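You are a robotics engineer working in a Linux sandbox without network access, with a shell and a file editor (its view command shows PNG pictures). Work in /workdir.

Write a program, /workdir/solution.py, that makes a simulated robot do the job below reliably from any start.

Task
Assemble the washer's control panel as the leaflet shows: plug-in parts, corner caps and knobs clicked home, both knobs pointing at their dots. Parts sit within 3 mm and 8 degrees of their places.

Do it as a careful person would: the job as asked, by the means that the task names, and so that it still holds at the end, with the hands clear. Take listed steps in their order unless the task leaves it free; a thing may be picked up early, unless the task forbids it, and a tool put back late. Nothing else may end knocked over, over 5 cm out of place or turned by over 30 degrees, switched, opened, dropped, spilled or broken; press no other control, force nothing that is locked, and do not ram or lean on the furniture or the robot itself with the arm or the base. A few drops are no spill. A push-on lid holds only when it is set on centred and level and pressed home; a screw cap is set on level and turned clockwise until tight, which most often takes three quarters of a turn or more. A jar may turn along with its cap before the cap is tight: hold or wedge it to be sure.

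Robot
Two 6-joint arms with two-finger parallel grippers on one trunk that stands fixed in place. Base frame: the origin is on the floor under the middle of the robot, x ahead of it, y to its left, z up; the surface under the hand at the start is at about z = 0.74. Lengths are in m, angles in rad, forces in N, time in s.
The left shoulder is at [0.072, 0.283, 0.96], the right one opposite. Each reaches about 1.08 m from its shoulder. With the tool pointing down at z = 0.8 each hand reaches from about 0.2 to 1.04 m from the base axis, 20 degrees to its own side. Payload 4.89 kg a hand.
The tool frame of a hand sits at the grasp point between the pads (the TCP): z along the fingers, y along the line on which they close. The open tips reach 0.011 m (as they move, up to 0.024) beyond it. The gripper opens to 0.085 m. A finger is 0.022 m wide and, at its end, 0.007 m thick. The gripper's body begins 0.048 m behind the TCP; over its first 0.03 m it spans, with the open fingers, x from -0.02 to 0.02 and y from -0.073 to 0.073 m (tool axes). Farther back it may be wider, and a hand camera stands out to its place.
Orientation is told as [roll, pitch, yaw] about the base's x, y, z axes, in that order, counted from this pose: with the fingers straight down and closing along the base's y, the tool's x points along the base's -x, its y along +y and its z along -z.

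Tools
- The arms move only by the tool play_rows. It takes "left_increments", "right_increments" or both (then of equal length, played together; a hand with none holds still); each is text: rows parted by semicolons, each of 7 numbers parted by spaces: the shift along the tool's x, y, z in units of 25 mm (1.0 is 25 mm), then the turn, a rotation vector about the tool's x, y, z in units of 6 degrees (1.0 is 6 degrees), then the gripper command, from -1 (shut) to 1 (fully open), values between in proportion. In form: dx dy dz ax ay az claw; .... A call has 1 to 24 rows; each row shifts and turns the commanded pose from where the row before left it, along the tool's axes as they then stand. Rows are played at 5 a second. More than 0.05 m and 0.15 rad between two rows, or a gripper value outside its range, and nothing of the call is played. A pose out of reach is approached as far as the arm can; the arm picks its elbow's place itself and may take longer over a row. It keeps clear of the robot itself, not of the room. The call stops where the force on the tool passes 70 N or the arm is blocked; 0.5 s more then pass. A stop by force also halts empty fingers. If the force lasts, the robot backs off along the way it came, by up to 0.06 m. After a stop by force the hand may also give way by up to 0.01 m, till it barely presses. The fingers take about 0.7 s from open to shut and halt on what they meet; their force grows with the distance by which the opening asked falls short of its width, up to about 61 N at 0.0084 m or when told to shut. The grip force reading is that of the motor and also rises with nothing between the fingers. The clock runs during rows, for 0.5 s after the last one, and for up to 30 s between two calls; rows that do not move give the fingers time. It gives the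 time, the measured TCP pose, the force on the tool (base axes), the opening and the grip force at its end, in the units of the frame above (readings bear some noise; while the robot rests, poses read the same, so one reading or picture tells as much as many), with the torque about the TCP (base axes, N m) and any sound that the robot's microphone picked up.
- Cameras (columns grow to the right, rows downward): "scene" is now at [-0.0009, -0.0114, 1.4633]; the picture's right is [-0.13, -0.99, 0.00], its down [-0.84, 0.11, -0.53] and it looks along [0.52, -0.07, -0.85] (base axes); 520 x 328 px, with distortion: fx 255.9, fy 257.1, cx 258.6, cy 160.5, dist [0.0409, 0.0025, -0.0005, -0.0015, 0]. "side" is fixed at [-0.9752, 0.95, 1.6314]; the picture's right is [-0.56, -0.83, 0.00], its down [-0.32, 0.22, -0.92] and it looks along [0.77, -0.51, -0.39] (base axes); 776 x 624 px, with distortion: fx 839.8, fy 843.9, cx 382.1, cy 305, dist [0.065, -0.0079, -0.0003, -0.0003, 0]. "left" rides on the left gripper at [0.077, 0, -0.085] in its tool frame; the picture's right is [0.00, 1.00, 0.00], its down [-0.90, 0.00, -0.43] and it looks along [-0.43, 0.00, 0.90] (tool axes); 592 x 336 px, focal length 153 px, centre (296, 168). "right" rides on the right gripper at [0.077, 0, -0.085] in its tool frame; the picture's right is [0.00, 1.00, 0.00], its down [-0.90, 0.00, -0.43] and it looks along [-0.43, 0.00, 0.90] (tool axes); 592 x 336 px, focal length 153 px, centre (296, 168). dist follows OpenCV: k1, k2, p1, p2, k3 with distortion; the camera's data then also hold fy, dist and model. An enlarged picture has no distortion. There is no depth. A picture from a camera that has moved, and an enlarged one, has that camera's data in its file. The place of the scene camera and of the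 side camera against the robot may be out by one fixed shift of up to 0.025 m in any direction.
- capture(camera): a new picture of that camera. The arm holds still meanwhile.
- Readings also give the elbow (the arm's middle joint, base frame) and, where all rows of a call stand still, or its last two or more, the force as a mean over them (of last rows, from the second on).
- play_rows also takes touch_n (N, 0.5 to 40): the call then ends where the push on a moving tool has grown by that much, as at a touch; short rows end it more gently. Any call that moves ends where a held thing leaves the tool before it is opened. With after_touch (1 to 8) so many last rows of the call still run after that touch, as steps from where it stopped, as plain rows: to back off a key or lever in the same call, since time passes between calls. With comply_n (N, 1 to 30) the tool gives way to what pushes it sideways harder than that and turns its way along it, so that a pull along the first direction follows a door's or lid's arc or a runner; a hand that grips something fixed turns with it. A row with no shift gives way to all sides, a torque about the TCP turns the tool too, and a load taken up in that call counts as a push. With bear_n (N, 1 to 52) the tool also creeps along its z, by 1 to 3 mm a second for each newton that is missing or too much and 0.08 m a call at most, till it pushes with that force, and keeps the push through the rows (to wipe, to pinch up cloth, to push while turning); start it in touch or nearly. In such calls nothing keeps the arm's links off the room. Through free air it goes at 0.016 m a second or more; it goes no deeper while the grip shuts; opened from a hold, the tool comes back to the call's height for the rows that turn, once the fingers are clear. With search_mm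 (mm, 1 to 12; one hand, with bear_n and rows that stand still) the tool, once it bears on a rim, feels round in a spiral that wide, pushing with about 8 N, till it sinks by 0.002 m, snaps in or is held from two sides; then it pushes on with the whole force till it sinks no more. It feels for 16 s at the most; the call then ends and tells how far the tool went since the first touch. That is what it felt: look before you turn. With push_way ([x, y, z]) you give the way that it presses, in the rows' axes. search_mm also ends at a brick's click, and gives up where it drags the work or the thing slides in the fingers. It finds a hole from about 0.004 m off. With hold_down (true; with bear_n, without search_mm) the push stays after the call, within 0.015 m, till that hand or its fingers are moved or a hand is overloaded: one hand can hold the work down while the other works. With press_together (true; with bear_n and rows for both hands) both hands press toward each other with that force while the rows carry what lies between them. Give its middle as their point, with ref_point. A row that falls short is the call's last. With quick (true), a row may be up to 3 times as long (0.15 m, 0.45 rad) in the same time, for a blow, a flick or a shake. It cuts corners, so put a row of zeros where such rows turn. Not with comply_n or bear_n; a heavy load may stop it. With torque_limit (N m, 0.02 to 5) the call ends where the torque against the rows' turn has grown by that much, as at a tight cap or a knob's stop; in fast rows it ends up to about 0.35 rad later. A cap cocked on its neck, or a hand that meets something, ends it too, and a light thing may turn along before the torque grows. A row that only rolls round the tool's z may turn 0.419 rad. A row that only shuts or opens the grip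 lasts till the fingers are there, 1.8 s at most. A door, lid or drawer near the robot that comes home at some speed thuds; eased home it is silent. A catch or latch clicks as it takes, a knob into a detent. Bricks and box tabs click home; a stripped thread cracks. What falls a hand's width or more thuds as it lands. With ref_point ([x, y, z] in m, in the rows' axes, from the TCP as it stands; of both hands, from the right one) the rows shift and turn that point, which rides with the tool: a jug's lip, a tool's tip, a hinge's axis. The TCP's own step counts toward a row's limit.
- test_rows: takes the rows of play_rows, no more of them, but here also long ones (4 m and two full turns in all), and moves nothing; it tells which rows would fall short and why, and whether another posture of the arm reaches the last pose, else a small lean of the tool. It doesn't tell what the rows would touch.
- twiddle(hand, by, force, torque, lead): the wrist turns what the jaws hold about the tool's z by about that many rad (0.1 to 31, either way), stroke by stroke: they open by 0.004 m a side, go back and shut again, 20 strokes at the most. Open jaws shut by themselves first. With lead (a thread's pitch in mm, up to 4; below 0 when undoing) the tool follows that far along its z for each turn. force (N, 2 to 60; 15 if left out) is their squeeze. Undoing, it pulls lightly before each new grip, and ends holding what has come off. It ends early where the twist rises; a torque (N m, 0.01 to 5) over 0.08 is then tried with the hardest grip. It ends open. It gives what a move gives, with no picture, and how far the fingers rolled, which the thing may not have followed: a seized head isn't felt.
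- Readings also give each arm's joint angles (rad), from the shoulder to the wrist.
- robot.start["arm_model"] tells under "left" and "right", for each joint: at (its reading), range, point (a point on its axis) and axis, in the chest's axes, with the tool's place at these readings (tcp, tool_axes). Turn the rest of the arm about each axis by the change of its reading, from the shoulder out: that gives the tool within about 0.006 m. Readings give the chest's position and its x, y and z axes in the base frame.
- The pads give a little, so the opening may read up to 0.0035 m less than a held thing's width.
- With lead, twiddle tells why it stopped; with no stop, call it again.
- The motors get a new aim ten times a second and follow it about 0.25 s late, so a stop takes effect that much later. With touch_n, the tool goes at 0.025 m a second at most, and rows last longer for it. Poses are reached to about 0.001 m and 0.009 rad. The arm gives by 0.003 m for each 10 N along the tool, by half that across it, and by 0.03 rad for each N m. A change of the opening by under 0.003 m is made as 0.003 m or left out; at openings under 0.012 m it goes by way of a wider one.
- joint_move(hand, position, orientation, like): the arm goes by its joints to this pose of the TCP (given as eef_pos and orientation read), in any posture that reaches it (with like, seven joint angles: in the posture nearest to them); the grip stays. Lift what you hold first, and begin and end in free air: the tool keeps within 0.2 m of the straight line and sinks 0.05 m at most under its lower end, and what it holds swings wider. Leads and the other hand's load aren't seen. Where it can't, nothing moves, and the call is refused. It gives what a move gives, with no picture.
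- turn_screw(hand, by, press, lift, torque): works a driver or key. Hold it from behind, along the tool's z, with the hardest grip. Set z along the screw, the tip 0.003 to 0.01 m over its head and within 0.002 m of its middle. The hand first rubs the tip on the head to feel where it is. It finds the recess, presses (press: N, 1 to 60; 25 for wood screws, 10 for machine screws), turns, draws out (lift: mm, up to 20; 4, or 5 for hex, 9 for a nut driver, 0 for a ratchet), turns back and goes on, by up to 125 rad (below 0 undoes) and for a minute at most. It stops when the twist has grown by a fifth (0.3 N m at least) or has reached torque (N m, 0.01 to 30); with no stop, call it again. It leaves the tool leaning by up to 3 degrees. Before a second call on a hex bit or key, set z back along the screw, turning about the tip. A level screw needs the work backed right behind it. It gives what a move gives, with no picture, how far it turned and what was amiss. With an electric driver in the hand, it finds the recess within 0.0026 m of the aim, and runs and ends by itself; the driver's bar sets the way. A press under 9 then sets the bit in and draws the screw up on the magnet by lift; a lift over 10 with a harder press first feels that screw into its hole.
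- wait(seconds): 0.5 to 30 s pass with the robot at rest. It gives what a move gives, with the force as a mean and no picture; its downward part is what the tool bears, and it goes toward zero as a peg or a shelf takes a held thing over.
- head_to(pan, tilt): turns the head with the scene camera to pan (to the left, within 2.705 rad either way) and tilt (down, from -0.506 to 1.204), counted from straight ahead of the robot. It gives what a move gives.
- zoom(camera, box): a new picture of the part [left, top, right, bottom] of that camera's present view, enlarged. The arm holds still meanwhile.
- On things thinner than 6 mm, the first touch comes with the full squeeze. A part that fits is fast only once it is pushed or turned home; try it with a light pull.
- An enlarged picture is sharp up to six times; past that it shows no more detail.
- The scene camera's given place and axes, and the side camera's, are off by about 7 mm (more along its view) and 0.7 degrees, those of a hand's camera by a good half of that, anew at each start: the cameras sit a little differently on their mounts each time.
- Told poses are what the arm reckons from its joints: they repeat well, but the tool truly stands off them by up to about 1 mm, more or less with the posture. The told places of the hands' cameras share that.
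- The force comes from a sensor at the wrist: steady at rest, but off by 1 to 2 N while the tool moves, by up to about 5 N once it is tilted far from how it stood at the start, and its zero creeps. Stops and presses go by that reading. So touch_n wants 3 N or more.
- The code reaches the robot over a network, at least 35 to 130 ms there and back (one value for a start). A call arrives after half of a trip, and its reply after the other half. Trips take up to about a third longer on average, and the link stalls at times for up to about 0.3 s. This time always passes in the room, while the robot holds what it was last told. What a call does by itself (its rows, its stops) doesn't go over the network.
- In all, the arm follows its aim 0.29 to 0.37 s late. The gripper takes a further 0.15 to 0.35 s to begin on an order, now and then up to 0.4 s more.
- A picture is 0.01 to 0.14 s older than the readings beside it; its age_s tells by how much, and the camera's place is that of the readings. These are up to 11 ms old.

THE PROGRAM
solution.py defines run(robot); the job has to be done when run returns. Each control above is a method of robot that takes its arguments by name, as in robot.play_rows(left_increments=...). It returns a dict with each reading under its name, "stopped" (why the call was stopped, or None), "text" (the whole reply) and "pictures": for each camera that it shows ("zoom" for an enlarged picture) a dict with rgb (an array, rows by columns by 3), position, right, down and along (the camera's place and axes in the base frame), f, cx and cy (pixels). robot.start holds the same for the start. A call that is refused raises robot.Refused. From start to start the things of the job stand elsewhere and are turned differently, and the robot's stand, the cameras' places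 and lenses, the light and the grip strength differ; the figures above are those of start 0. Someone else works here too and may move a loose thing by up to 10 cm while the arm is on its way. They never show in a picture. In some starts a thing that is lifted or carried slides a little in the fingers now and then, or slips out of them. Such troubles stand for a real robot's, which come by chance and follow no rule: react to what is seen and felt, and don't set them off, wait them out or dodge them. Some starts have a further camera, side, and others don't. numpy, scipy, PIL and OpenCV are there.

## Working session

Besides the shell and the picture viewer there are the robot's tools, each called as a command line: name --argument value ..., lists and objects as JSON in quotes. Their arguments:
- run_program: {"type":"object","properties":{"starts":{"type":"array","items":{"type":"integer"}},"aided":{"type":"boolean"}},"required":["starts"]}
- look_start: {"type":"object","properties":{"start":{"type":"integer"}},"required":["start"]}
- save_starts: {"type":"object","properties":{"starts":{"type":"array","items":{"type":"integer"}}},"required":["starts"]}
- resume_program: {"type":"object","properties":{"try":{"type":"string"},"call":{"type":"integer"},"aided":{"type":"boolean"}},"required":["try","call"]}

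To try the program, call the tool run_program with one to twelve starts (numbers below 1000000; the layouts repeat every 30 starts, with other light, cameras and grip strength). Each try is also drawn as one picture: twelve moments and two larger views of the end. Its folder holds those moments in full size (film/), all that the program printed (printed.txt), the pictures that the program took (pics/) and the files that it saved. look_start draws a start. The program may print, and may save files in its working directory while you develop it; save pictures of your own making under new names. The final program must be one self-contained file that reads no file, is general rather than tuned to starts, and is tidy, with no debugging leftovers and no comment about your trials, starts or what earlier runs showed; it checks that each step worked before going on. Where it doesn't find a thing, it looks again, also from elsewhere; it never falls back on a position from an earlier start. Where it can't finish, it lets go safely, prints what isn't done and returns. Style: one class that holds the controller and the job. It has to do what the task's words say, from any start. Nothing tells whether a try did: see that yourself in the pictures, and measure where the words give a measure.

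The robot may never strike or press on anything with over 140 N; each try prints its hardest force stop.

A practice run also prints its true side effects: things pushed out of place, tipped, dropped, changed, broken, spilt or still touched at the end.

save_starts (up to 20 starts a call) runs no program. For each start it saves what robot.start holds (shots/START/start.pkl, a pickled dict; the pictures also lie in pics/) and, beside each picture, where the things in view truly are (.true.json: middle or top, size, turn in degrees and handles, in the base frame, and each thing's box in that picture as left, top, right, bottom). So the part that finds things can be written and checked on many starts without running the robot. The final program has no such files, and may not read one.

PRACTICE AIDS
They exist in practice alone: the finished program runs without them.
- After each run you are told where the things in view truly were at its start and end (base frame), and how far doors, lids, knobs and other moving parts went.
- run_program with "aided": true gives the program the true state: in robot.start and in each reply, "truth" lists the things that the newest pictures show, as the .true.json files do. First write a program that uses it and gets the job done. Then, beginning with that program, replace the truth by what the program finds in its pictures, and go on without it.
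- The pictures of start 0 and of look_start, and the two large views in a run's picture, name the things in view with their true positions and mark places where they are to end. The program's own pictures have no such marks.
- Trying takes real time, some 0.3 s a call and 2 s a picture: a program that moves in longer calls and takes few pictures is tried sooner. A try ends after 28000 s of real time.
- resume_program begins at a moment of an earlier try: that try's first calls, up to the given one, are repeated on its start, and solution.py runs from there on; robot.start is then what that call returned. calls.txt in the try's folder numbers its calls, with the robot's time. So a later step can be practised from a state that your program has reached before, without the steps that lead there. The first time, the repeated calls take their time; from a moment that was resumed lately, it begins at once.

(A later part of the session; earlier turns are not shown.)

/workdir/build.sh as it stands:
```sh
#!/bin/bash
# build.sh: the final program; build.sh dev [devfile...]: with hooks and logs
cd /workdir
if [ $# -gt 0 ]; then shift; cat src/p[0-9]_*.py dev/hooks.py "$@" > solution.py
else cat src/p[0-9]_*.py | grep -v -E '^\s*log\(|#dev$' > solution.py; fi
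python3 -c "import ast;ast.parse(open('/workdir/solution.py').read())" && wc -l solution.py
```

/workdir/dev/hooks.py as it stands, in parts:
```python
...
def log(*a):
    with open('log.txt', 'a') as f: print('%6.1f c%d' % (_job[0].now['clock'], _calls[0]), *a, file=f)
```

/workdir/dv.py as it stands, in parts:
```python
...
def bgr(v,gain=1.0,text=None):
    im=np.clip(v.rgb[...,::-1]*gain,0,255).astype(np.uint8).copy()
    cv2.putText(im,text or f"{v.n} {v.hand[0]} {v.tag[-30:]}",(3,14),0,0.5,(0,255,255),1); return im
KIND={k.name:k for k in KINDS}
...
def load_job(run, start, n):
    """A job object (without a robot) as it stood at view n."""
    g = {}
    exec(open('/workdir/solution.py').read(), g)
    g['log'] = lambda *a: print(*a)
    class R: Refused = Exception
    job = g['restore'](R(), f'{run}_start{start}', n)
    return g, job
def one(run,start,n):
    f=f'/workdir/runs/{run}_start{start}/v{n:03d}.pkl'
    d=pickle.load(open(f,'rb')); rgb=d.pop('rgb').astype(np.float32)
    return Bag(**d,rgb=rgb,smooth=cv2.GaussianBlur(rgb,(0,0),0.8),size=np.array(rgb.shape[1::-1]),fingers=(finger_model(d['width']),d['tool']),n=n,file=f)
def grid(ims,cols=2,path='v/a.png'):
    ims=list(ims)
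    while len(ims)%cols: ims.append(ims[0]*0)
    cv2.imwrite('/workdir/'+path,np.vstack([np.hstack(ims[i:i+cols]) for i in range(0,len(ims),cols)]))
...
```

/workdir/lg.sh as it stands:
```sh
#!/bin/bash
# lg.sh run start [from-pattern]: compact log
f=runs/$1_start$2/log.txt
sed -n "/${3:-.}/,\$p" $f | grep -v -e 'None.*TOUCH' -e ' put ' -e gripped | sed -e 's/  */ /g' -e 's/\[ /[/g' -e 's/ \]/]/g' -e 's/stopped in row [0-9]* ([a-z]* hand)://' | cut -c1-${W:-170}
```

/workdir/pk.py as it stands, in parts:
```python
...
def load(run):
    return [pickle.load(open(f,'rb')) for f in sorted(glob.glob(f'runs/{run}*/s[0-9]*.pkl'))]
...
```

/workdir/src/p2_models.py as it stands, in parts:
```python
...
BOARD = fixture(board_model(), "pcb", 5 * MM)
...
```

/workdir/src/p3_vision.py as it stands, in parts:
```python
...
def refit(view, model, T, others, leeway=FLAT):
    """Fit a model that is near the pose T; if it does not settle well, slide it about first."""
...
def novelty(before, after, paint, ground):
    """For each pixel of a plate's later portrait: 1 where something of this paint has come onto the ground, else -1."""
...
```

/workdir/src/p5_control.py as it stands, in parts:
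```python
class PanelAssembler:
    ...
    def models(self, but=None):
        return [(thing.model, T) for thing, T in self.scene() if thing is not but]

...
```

View /workdir/v/a.png

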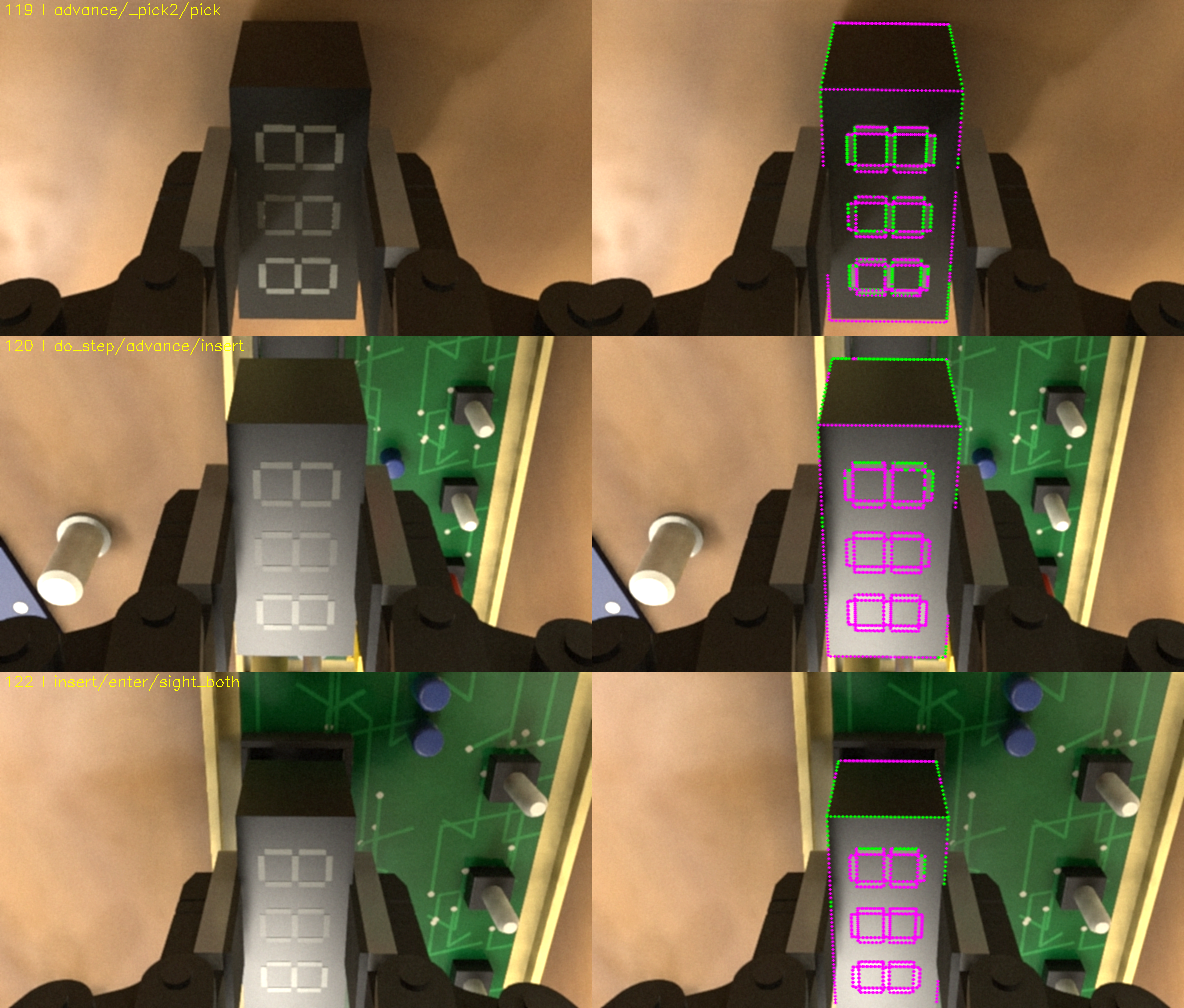

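```bash
cd /workdir && cat > t21.py <<'E'
import re,glob,collections,numpy as np
S=collections.defaultdict(list);Ld=collections.defaultdict(list);Pk=collections.defaultdict(list)
for f in sorted(glob.glob('runs/02[0459]_start*/log.txt')):
    tag=f[5:-8].replace('_start','/'); name=None; L=open(f).read().split('\n')
    for i,l in enumerate(L):
        m=re.search(r'PLAN (.*?) (plumb|tipping|odd|leaning)',l)
        if m: name=m.group(1); style=m.group(2)
        m=re.search(r' seen (\d+) \d \[.*?\] \[.*?\] (\S+) \[(.*?)\] \[(.*?)\]',l)
        if m: S[name].append((float(m.group(2)),tag,m.group(1),float(m.group(3).split()[2]),'TROUBLE' in L[i+1]))
        m=re.search(r' load (\d+) \[(.*?)\]',l)
        if m: Ld[name].append((max(map(float,m.group(2).split(','))),tag,m.group(1)))
        m=re.search(r' pick (\d+) (\S+) ',l)
        if m and style!='odd': Pk[name].append((float(m.group(2)),tag,m.group(1)))
def few(v,k=7):
    out=[];seen=set()
    for x in sorted(v):
        if x[1] not in seen: out.append(x); seen.add(x[1])
    return out[:k]
print('SEEN')
for k,v in S.items():
    if 'button' in k or k=='fascia': print(k,len(v),np.median([x[0] for x in v]),few(v,9 if k=='fascia' else 4))
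print('LOAD')
for k,v in Ld.items(): print(k,len(v),np.median([x[0] for x in v]),few(v,5))
print('PICK')
for k,v in Pk.items(): print(k,len(v),np.median([x[0] for x in v]),[x for x in few([x for x in v if x[0]>0.2],4)])
E
python3 t21.py | tr -d "'"
```

```text
SEEN
red button 43 0.84 [(0.79, 020/42, 148, 0.4, False), (0.8, 025/83, 178, 0.4, False), (0.82, 024/50, 179, -0.2, False), (0.82, 024/53, 286, 0.3, False)]
white button 172 0.83 [(0.72, 020/42, 179, 0.1, False), (0.72, 020/46, 167, 0.1, False), (0.72, 024/58, 192, 0.2, False), (0.73, 025/68, 188, 0.1, False)]
green button 43 0.83 [(0.79, 020/39, 189, -1.0, False), (0.79, 020/42, 201, -0.8, False), (0.79, 029/99, 223, 0.1, False), (0.8, 024/60, 216, 0.0, False)]
fascia 64 0.74 [(0.35, 029/98, 326, 0.5, True), (0.39, 029/94, 321, 1.0, True), (0.49, 029/99, 246, 1.1, False), (0.55, 020/42, 211, 0.3, False), (0.56, 020/48, 249, -1.1, False), (0.65, 025/83, 254, 0.2, False), (0.66, 025/85, 232, -0.3, False), (0.66, 025/90, 252, 0.1, False), (0.67, 024/51, 229, -0.3, False)]
LOAD
yellow relay 234 0.73 [(0.55, 020/42, 53), (0.57, 029/91, 39), (0.59, 029/95, 35), (0.6, 020/43, 34), (0.61, 020/40, 34)]
orange relay 226 0.72 [(0.33, 020/44, 80), (0.5, 024/57, 70), (0.53, 029/95, 56), (0.56, 029/97, 49), (0.59, 025/63, 57)]
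blue relay 211 0.8 [(0.37, 029/91, 71), (0.39, 024/61, 70), (0.57, 025/90, 107), (0.58, 025/82, 90), (0.59, 024/57, 89)]
buzzer 230 0.57 [(0.44, 025/65, 81), (0.44, 025/86, 76), (0.47, 020/43, 78), (0.47, 020/49, 84), (0.47, 025/64, 100)]
fuse 224 0.76 [(0.53, 025/86, 145), (0.61, 029/92, 99), (0.63, 025/68, 95), (0.64, 025/65, 102), (0.65, 029/101, 97)]
display 220 0.77 [(0.21, 029/91, 122), (0.32, 024/61, 116), (0.44, 025/82, 140), (0.52, 024/50, 165), (0.53, 029/96, 138)]
red button 163 0.55 [(0.46, 024/61, 124), (0.48, 020/43, 124), (0.49, 020/40, 145), (0.49, 025/63, 170), (0.49, 025/83, 177)]
white button 627 0.55 [(0.31, 020/42, 186), (0.35, 024/54, 171), (0.37, 025/68, 270), (0.38, 024/58, 223), (0.39, 029/101, 182)]
green button 168 0.51 [(0.4, 020/42, 200), (0.42, 024/61, 177), (0.43, 020/39, 185), (0.43, 025/67, 219), (0.44, 029/92, 211)]
fascia 255 0.87 [(0.68, 024/56, 277), (0.68, 029/98, 357), (0.73, 025/82, 259), (0.75, 024/54, 252), (0.75, 029/94, 352)]
corner cap 736 0.52 [(0.28, 029/95, 275), (0.3, 024/51, 261), (0.32, 025/65, 248), (0.37, 020/38, 224), (0.37, 020/39, 234)]
knob 308 0.78 [(0.44, 020/45, 248), (0.66, 020/39, 254), (0.66, 020/43, 247), (0.66, 029/99, 314), (0.69, 029/96, 281)]
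PICK
yellow relay 131 0.97 [(0.62, 029/95, 27), (0.67, 020/49, 27), (0.69, 025/65, 27), (0.72, 024/53, 153)]
orange relay 131 0.98 [(0.67, 025/64, 61), (0.71, 024/56, 48), (0.71, 029/92, 50), (0.74, 029/95, 47)]
blue relay 124 0.98 [(0.77, 029/95, 64), (0.8, 029/93, 89), (0.82, 020/40, 62), (0.82, 024/55, 61)]
buzzer 57 0.77 [(0.71, 029/100, 97), (0.73, 024/53, 226), (0.74, 024/55, 72), (0.74, 025/63, 99)]
fuse 134 0.93 [(0.64, 020/46, 98), (0.65, 025/82, 116), (0.7, 024/56, 91), (0.76, 025/62, 103)]
display 138 0.92 [(0.35, 025/83, 147), (0.38, 029/91, 115), (0.38, 029/97, 147), (0.39, 025/62, 137)]
red button 49 0.86 [(0.74, 025/62, 151), (0.77, 029/92, 124), (0.8, 020/41, 148), (0.82, 029/95, 127)]
white button 204 0.91 [(0.63, 029/92, 193), (0.65, 025/68, 211), (0.65, 029/101, 148), (0.73, 025/85, 175)]
green button 46 0.85 [(0.78, 020/40, 195), (0.79, 020/46, 182), (0.79, 025/62, 224), (0.81, 029/95, 195)]
fascia 80 0.96 [(0.63, 029/98, 397), (0.8, 024/56, 276), (0.81, 029/94, 351), (0.84, 025/85, 216)]
corner cap 200 0.93 [(0.47, 025/65, 246), (0.62, 029/102, 277), (0.64, 025/68, 346), (0.65, 025/90, 343)]
knob 94 0.99 [(0.89, 024/54, 305), (0.9, 020/47, 332), (0.92, 020/45, 247), (0.92, 024/51, 281)]
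```

```bash
cd /workdir && ./lg.sh 029 93 "DROP fuse" | cut -c1-180 | head -14; echo; ./lg.sh 029 102 "PLAN corner" | grep -v -E " (load|board|off|down|push) " | cut -c1-180 | head -70
```

```text
 586.2 c368 DROP fuse [575.4 111.5 819.3] [-0. -0.1 94.1] on board [-112. 5.4 79.3] [-1.000e-01 1.000e-01 -1.755e+02]
 588.0 c369 TROUBLE fuse it slipped out of the fingers
 602.8 c381 newcomer -0.12
 617.4 c389 newcomer -0.03
 621.1 c392 examine fuse 135 [(0.21, [-0.4, 0.9, 0.0]), (0.2, [-0.9, -0.4, 0.0]), (0.2, [-0.3, -0.9, 0.0]), (0.19, [0.0, -0.0, -1.0])]
 624.0 c395 examine fuse 137 [(0.31, [1.0, 0.2, 0.0]), (0.25, [0.9, -0.5, 0.0]), (0.21, [1.0, -0.1, 0.0]), (0.19, [0.0, -0.0, -1.0])]
 630.2 c397 mark 138 0.22 0.219
 706.0 c443 TROUBLE fuse it was not found
 723.2 c453 newcomer -0.12
 737.7 c461 newcomer -0.03
 750.5 c467 inspect fuse 168 3 0.2 [678.2 -187.9 752.5] [72.1 -71.5 67.] [679. -200. 752.]
 750.5 c467 inspect fuse 168 3 0.18 [678.4 -210.9 749.8] [-62.7 58.9 74.6] [679. -200. 752.]
 780.0 c477 inspect fuse 171 3 0.2 [678.6 -188.5 754.4] [78.9 -73.4 61.1] [679. -200. 752.]
 780.0 c477 inspect fuse 171 3 0.2 [678.6 -188.5 754.5] [74.9 80.4 -66.5] [679. -200. 752.]

1007.2 c608 PLAN corner cap plumb left [420.2 230.6 740.] [0. 0. 0.] -> [519. 74.7 784.] [0. 0. -34.3] score 12.3 w 16.0 +9.0
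1011.5 c610 pick 218 0.96 151 [0.1 0.2 0.] [0. 0. 0.] 0.0252
1029.5 c625 ~ snap  TOUCH
1040.2 c633 seen 225 3 [0.4 -0.5 0.] [0. 0. -0.] 0.84 [-0.2 -0.2 0.2] [0. 0. -0.]
1043.8 c636 examine corner cap 229 [(0.95, [0.0, 0.0, 1.0]), (0.64, [0.0, -0.0, -1.0]), (0.46, [0.2, 1.0, -0.0]), (0.34, [0.1, -1.0, -0.0])]
1043.8 c636 mark 229 0.95 0.004
1043.8 c636 PLAN corner cap plumb left [443. 167.9 740.] [0. 0. 0.] -> [595.5 68.7 784.] [0. 0. -4.4] score 12.3 w 16.0 +9.0
1049.2 c638 pick 230 0.93 151 [0.3 0.1 0.] [0. 0. 0.] 0.0252
1067.3 c652 ~ snap  TOUCH
1078.0 c660 seen 236 3 [0.1 -0.7 0.] [0. 0. -0.] 0.93 [-0.2 -0.3 0.5] [0. 0. -0.]
1082.3 c663 examine corner cap 240 [(0.93, [0.0, 0.0, 1.0]), (0.6, [0.0, -0.0, -1.0]), (0.45, [0.1, 1.0, -0.0]), (0.36, [-0.2, -1.0, -0.0])]
1082.3 c663 mark 240 0.93 0.005
1082.3 c663 PLAN corner cap plumb left [341. 298.2 740.] [0. 0. 0.] -> [498.3 -196.2 784.] [0. 0. -34.5] score 9.0 w 16.0 +9.0
1086.4 c665 pick 241 0.91 150 [0.1 0.1 0.] [0. 0. 0.] 0.0245
1106.9 c680 ~ snap  TOUCH
1117.4 c688 seen 247 3 [0. 0.7 0.] [0. 0. 0.] 0.92 [-0.8 -0.4 0.5] [0. 0. -0.]
1120.6 c691 examine corner cap 251 [(0.92, [0.0, 0.0, 1.0]), (0.58, [0.0, -0.0, -1.0]), (0.45, [0.2, 1.0, -0.0]), (0.38, [-0.2, -1.0, -0.0])]
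1120.6 c691 mark 251 0.92 0.005
1120.6 c691 PLAN corner cap plumb left [310.1 201.7 740.] [0. 0. 0.] -> [574.9 -202.3 784.] [0. 0. -4.5] score 9.3 w 16.0 +9.0
1125.7 c694 pick 252 0.89 152 [0.3 -0. 0.] [0. 0. 0.] 0.0252
1136.7 c700 TROUBLE corner cap it slipped out of the fingers
1166.3 c714 newcomer -0.02
1175.5 c719 examine corner cap 260 [(0.32, [0.4, -0.9, -0.0]), (0.27, [-0.6, -0.8, -0.0]), (0.22, [0.3, 1.0, -0.0]), (0.22, [0.0, -0.0, -1.0])]
1180.5 c721 mark 261 0.15 0.001
1190.0 c727 examine corner cap 264 [(0.26, [0.0, 0.0, 1.0]), (0.21, [0.5, 0.8, -0.0]), (0.2, [-0.4, -0.9, -0.0]), (0.19, [0.7, -0.7, -0.0])]
1229.2 c748 examine corner cap 273 [(0.9, [0.0, 0.0, 1.0]), (0.75, [0.0, -0.0, -1.0]), (0.5, [1.0, -0.1, -0.0]), (0.46, [-1.0, 0.1, -0.0])]
1229.2 c748 mark 273 0.9 -0.87
1229.2 c748 PLAN corner cap odd right [598. -194.5 756.] [180. 0. 0.] -> [478. -294.5 756.] [180. 0. 0.] score 25.2 w 16.1 +5.0
1243.6 c750 pick 274 0.86 80 [0. -0.5 0.] [0. 0. 0.] 0.0216
1258.8 c760 examine corner cap 276 [(0.94, [0.0, 0.0, 1.0]), (0.85, [0.0, -0.0, -1.0]), (0.46, [-0.2, -1.0, -0.0]), (0.45, [0.1, 1.0, -0.0])]
1258.8 c760 mark 276 0.94 -0.584
1258.8 c760 PLAN corner cap tipping right [478.1 -294.7 756.] [180. 0. 0.] -> [482.1 -301.6 748.] [-90.7 52.4 90.7] score 16.7 w 16.0 +9.0
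1262.2 c762 pick 277 0.62 177 [0.9 -0.4 0.] [0. 0. 0.] 0.0256
1272.2 c766 ~ None  the held thing left the tool; the commanded pose is now the measured one
1272.2 c766 TROUBLE corner cap it slipped out of the fingers
1296.7 c780 newcomer -0.02
1313.8 c787 inspect corner cap 283 3 0.63 [495.2 -302.8 748.5] [95.1 36.7 83.8] [502. -305. 752.]
1313.8 c787 PLAN corner cap odd right [495.2 -302.8 748.5] [95.1 36.7 83.8] -> [484.9 -296.9 748.] [82.6 -36.6 15.6] score 33.2 w 16.0 +5.5
1321.0 c789 pick 286 0.8 70 [-0.2 0.1 0.1] [0.1 0.1 0.] 0.022
1338.2 c799 examine corner cap 288 [(0.78, [-0.2, -1.0, -0.0]), (0.72, [0.2, 1.0, -0.0]), (0.48, [-1.0, 0.2, -0.0]), (0.3, [0.0, 0.0, 1.0])]
1342.1 c801 mark 289 0.82 -0.067
1342.1 c801 PLAN corner cap tipping right [485.1 -297.4 748.1] [89.7 -10.6 -10.6] -> [483.2 -305.1 740.] [0. -0. -133.5] score 16.3 w 16.0 +9.0
1344.8 c803 pick 290 0.7 146 [-0.1 -0. -0.4] [-0. -0.2 0.] 0.0236
1355.4 c807 ~ None  the held thing left the tool; the commanded pose is now the measured one
1355.4 c807 TROUBLE corner cap it slipped out of the fingers
1357.0 c808 ~ thud 
1379.8 c821 newcomer -0.02
1397.9 c829 inspect corner cap 296 3 0.16 [404.6 -360. 742.5] [13.7 -40.4 154.1] [413. -364. 752.]
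1397.9 c829 inspect corner cap 296 3 0.13 [405.8 -366.6 754.9] [-83.1 -142.4 -22.3] [413. -364. 752.]
1410.0 c832 examine corner cap 300 [(0.27, [0.7, -0.7, -0.0]), (0.23, [-0.6, -0.8, -0.0]), (0.21, [0.0, 0.0, 1.0]), (0.21, [0.0, -0.0, -1.0])]
1418.8 c839 examine corner cap 304 [(0.45, [0.6, -0.8, -0.0]), (0.23, [0.6, 0.8, -0.0]), (0.21, [-0.3, 1.0, -0.0]), (0.16, [0.0, 0.0, 1.0])]
1424.0 c841 mark 305 0.26 -0.019
1509.6 c890 TROUBLE corner cap it was not found
1534.6 c901 newcomer -0.02
1553.3 c909 inspect corner cap 331 3 0.17 [576.8 -281.4 745.9] [57.3 -11.4 -154.5] [568. -273. 752.]
1553.3 c909 inspect corner cap 331 3 0.17 [576.8 -281.5 746.] [-21.4 -36.9 50.] [568. -273. 752.]
1585.2 c917 inspect corner cap 334 3 0.18 [576.9 -281.9 745.7] [-9.5 -41.1 13.] [568. -273. 752.]
1585.2 c917 inspect corner cap 334 3 0.18 [576.4 -282.1 745.6] [11.5 -40.8 -45.4] [568. -273. 752.]
1604.4 c922 examine corner cap 338 [(0.24, [-0.7, -0.7, -0.0]), (0.2, [0.0, 0.0, 1.0]), (0.19, [0.3, 1.0, -0.0]), (0.17, [0.0, -1.0, -0.0])]
1607.3 c925 examine corner cap 340 [(0.3, [-0.8, 0.7, -0.0]), (0.24, [0.0, 0.0, 1.0]), (0.23, [-0.3, -0.9, -0.0]), (0.2, [0.6, 0.8, -0.0])]
1611.6 c928 mark 341 0.28 -0.025
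1691.2 c972 TROUBLE corner cap it was not found
1713.8 c983 newcomer -0.02
1731.1 c990 inspect corner cap 367 3 0.15 [577.1 -279.7 744.5] [4.3 -32.1 1.1] [568. -274. 752.]
1731.1 c990 inspect corner cap 367 3 0.15 [577. -279.8 744.4] [27.4 -21.8 -85.3] [568. -274. 752.]
1763.3 c999 inspect corner cap 370 3 0.16 [569.4 -280.6 756.8] [90.7 116.8 31.8] [568. -274. 752.]
1763.3 c999 inspect corner cap 370 3 0.16 [576.5 -281.4 744.5] [8.7 -32.7 -37.4] [568. -274. 752.]
1783.7 c1005 examine corner cap 374 [(0.25, [-0.5, -0.8, -0.0]), (0.2, [0.0, 0.0, 1.0]), (0.2, [0.2, 1.0, -0.0]), (0.18, [0.4, -0.9, -0.0])]
1786.6 c1008 examine corner cap 376 [(0.27, [0.0, 0.0, 1.0]), (0.21, [0.8, 0.6, -0.0]), (0.18, [0.0, -0.0, -1.0]), (0.18, [0.7, -0.7, -0.0])]
1871.1 c1056 TROUBLE corner cap it was not found
```

```bash
cd /workdir && grep -E "^ *[0-9.]+ c(69[4-9]|70[01]|76[2-7]|80[3-9]) " runs/029_start102/log.txt | cut -c1-200; awk '($1>=695&&$1<=701)||($1>=762&&$1<=767)||($1>=803&&$1<=808)' runs/029_start102/motion.txt | awk '{print $1,$2,$3,"|",$10,$11,$12,"|",$13,$14,$15,"|",$16,$17,$18,"w",$19,$20}'; cat > t20.py <<'E'
from dv import *
ims=[bgr(one('029',102,n),1.4) for n in (253,254,273,277,290,293,294,295)]
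grid(ims,2)
E
python3 t20.py
```

```text
1125.7 c694 pick 252 0.89 152 [ 0.3 -0.   0. ] [0. 0. 0.] 0.0252
1129.6 c696   down [ 0.1 -0.3 -0.4] [-0.3 -0.1  0.3]
1131.4 c697 gripped 0.016 52.3 [-0.5, 0.0, 1.7]
1131.4 c698 load 253 [0.43, 0.45, 0.43] 164 [ 0.5 -0.1  0. ] [ 0.   1.2 -0. ]
1135.5 c699 DROP corner cap [ 576.8 -201.2  819.5] [-0.2  0.3 -4.3] on board [134.8  39.8  79.5] [-0.4  0.  90.2]
1136.7 c700 TROUBLE corner cap it slipped out of the fingers
1262.2 c762 pick 277 0.62 177 [ 0.9 -0.4  0. ] [0. 0. 0.] 0.0256
1266.0 c764   down [ 0.   0.3 -0.3] [-0.1  0.  -0. ]
1267.8 c765 gripped 0.016 52.8 [-0.2, -0.4, 0.6]
1272.2 c766     ~ None stopped in row 18 (right hand): the held thing left the tool; the commanded pose is now the measured one
1272.2 c766 TROUBLE corner cap it slipped out of the fingers
1344.8 c803 pick 290 0.7 146 [-0.1 -0.  -0.4] [-0.  -0.2  0. ] 0.0236
1348.7 c805   down [-0.1  0.4 -0.5] [-0.1  0.3 -0. ]
1350.3 c806 gripped 0.0148 52.7 [0.7, 0.9, -0.1]
1355.4 c807     ~ None stopped in row 23 (right hand): the held thing left the tool; the commanded pose is now the measured one
1355.4 c807 TROUBLE corner cap it slipped out of the fingers
1357.0 c808     ~ thud 
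695 1127.0 left | 0.3108 0.2017 0.8044 | -0.004 -0.004 -0.518 | -0.7 -0.2 1.3 w 0.0252 0
696 1129.6 left | 0.3104 0.2015 0.7692 | -0.004 -0.004 -0.518 | -0.5 -0.1 1.5 w 0.0252 0
697 1131.4 left | 0.3104 0.2015 0.7692 | -0.004 -0.004 -0.518 | -0.5 0.0 1.7 w 0.016 0
699 1135.5 left | 0.5771 -0.201 0.8487 | -0.009 -0.023 -0.592 | -0.7 0.7 1.1 w 0.016 0
700 1136.7 left | 0.5754 -0.2024 0.8486 | 0.003 -0.028 -0.592 | -0.8 0.5 1.2 w 0.0256 0
701 1138.1 left | 0.5753 -0.2024 0.8487 | 0.003 -0.028 -0.592 | -0.9 0.4 1.3 w 0.0328 0
763 1263.4 right | 0.4609 -0.2946 0.8045 | -0.003 -0.611 0.002 | -0.7 -0.3 0.7 w 0.0256 0
764 1266.0 right | 0.4609 -0.2945 0.7697 | -0.003 -0.611 0.002 | 0.0 -0.5 0.7 w 0.0256 0
765 1267.8 right | 0.4609 -0.2945 0.7696 | -0.003 -0.611 0.002 | -0.2 -0.4 0.6 w 0.016 0
766 1272.2 right | 0.4887 -0.3129 0.8542 | 0.054 0.93 -0.991 | 1.3 2.5 -1.1 w 0.0 1
767 1273.7 right | 0.4885 -0.3128 0.8542 | 0.052 0.932 -0.993 | 1.2 2.3 -1.1 w 0.0079 0
804 1346.1 right | 0.4789 -0.3223 0.8045 | -0.002 -0.609 1.337 | 0.5 0.9 0.7 w 0.0236 0
805 1348.7 right | 0.4791 -0.3218 0.7699 | 0.0 -0.609 1.337 | 0.9 1.1 0.6 w 0.0236 0
806 1350.3 right | 0.4791 -0.3218 0.7698 | 0.0 -0.609 1.328 | 0.7 0.9 -0.1 w 0.0148 0
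807 1355.4 right | 0.4991 -0.3198 0.7918 | 0.016 0.972 -0.745 | 1.4 1.8 -1.7 w 0.0 1
808 1357.0 right | 0.4992 -0.3199 0.7916 | 0.016 0.968 -0.745 | 1.9 1.8 -1.2 w 0.0079 0
```

View /workdir/v/a.png

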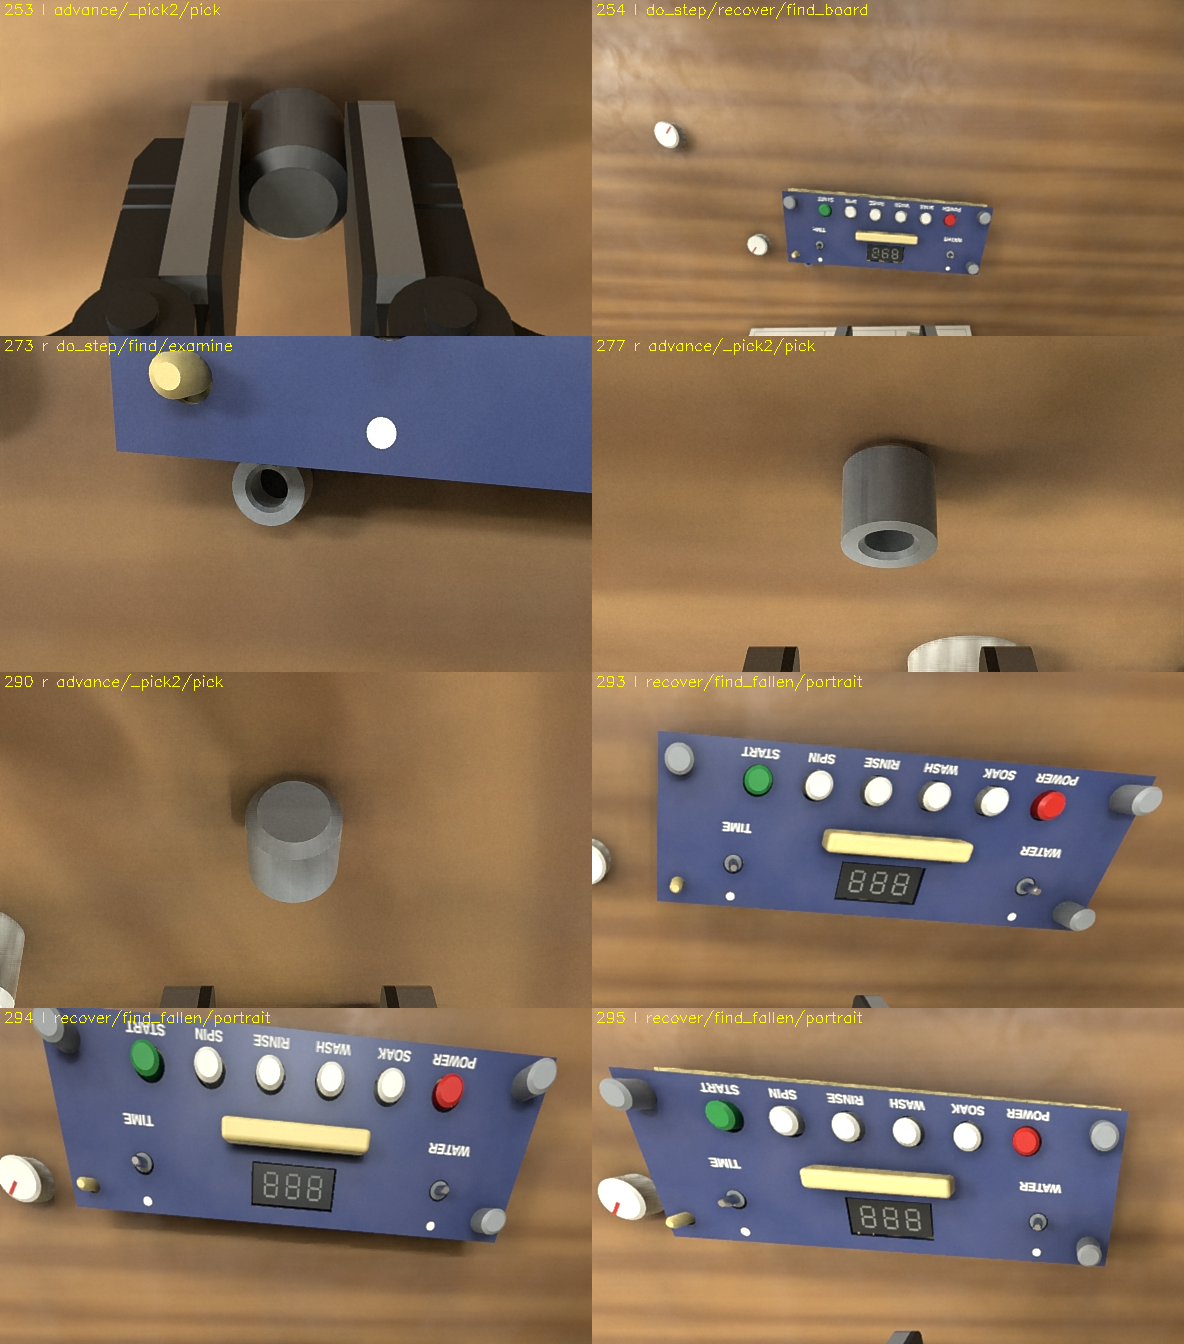

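```bash
cd /workdir && python3 - <<'E'
import pickle
for n in range(118,134):
    d=pickle.load(open('/workdir/runs/029_start93/v%03d.pkl'%n,'rb')); print(n,d['tag'],d['call'],{k:[x[0] for x in v] for k,v in d['state']['portraits'].items()})
E
```

```text
118 do_step/find/scan 344 {'navy': [18, 19, 20], 'pcb': [111, 112, 113]}
119 do_step/find/examine 345 {'navy': [18, 19, 20], 'pcb': [111, 112, 113]}
120 do_step/find/examine 347 {'navy': [18, 19, 20], 'pcb': [111, 112, 113]}
121 advance/_pick2/pick 349 {'navy': [18, 19, 20], 'pcb': [111, 112, 113]}
122 do_step/find/scan 359 {'navy': [18, 19, 20], 'pcb': [111, 112, 113]}
123 do_step/find/examine 360 {'navy': [18, 19, 20], 'pcb': [111, 112, 113]}
124 advance/_pick2/pick 362 {'navy': [18, 19, 20], 'pcb': [111, 112, 113]}
125 advance/_pick2/pick 367 {'navy': [18, 19, 20], 'pcb': [111, 112, 113]}
126 do_step/recover/find_board 373 {'navy': [18, 19, 20], 'pcb': [111, 112, 113]}
127 recover/survey/scan 375 {'navy': [18, 19, 20], 'pcb': [111, 112, 113]}
128 recover/find_fallen/portrait 377 {'navy': [18, 19, 20], 'pcb': [111, 112, 113]}
129 recover/find_fallen/portrait 379 {'navy': [18, 19, 20], 'pcb': [111, 112, 113]}
130 recover/find_fallen/portrait 381 {'navy': [18, 19, 20], 'pcb': [111, 112, 113]}
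131 recover/find_fallen/portrait 385 {'navy': [18, 19, 20], 'pcb': [111, 112, 113]}
132 recover/find_fallen/portrait 387 {'navy': [18, 19, 20], 'pcb': [111, 112, 113]}
133 recover/find_fallen/portrait 389 {'navy': [18, 19, 20], 'pcb': [111, 112, 113]}
```

```bash
cd /workdir && ./build.sh dev >/dev/null && cat > t20.py <<'E'
from dv import *
g,job=load_job('029',93,131)
fuse=KIND['fuse']; ims=[]
for before,n in zip(job.portraits['pcb'],(128,129,130)):
    v=one('029',93,n)
    f=refit(v,BOARD.model,job.board,job.models(but=g['BOARD'])); v.plate=f.pose
    e=novelty(before,v,'red','pcb')
    ims+=[bgr(v,1.5),cv2.cvtColor(np.uint8((e+1)*127),cv2.COLOR_GRAY2BGR)]
grid(ims,2)
E
python3 t20.py
```

```text
(no output)
```

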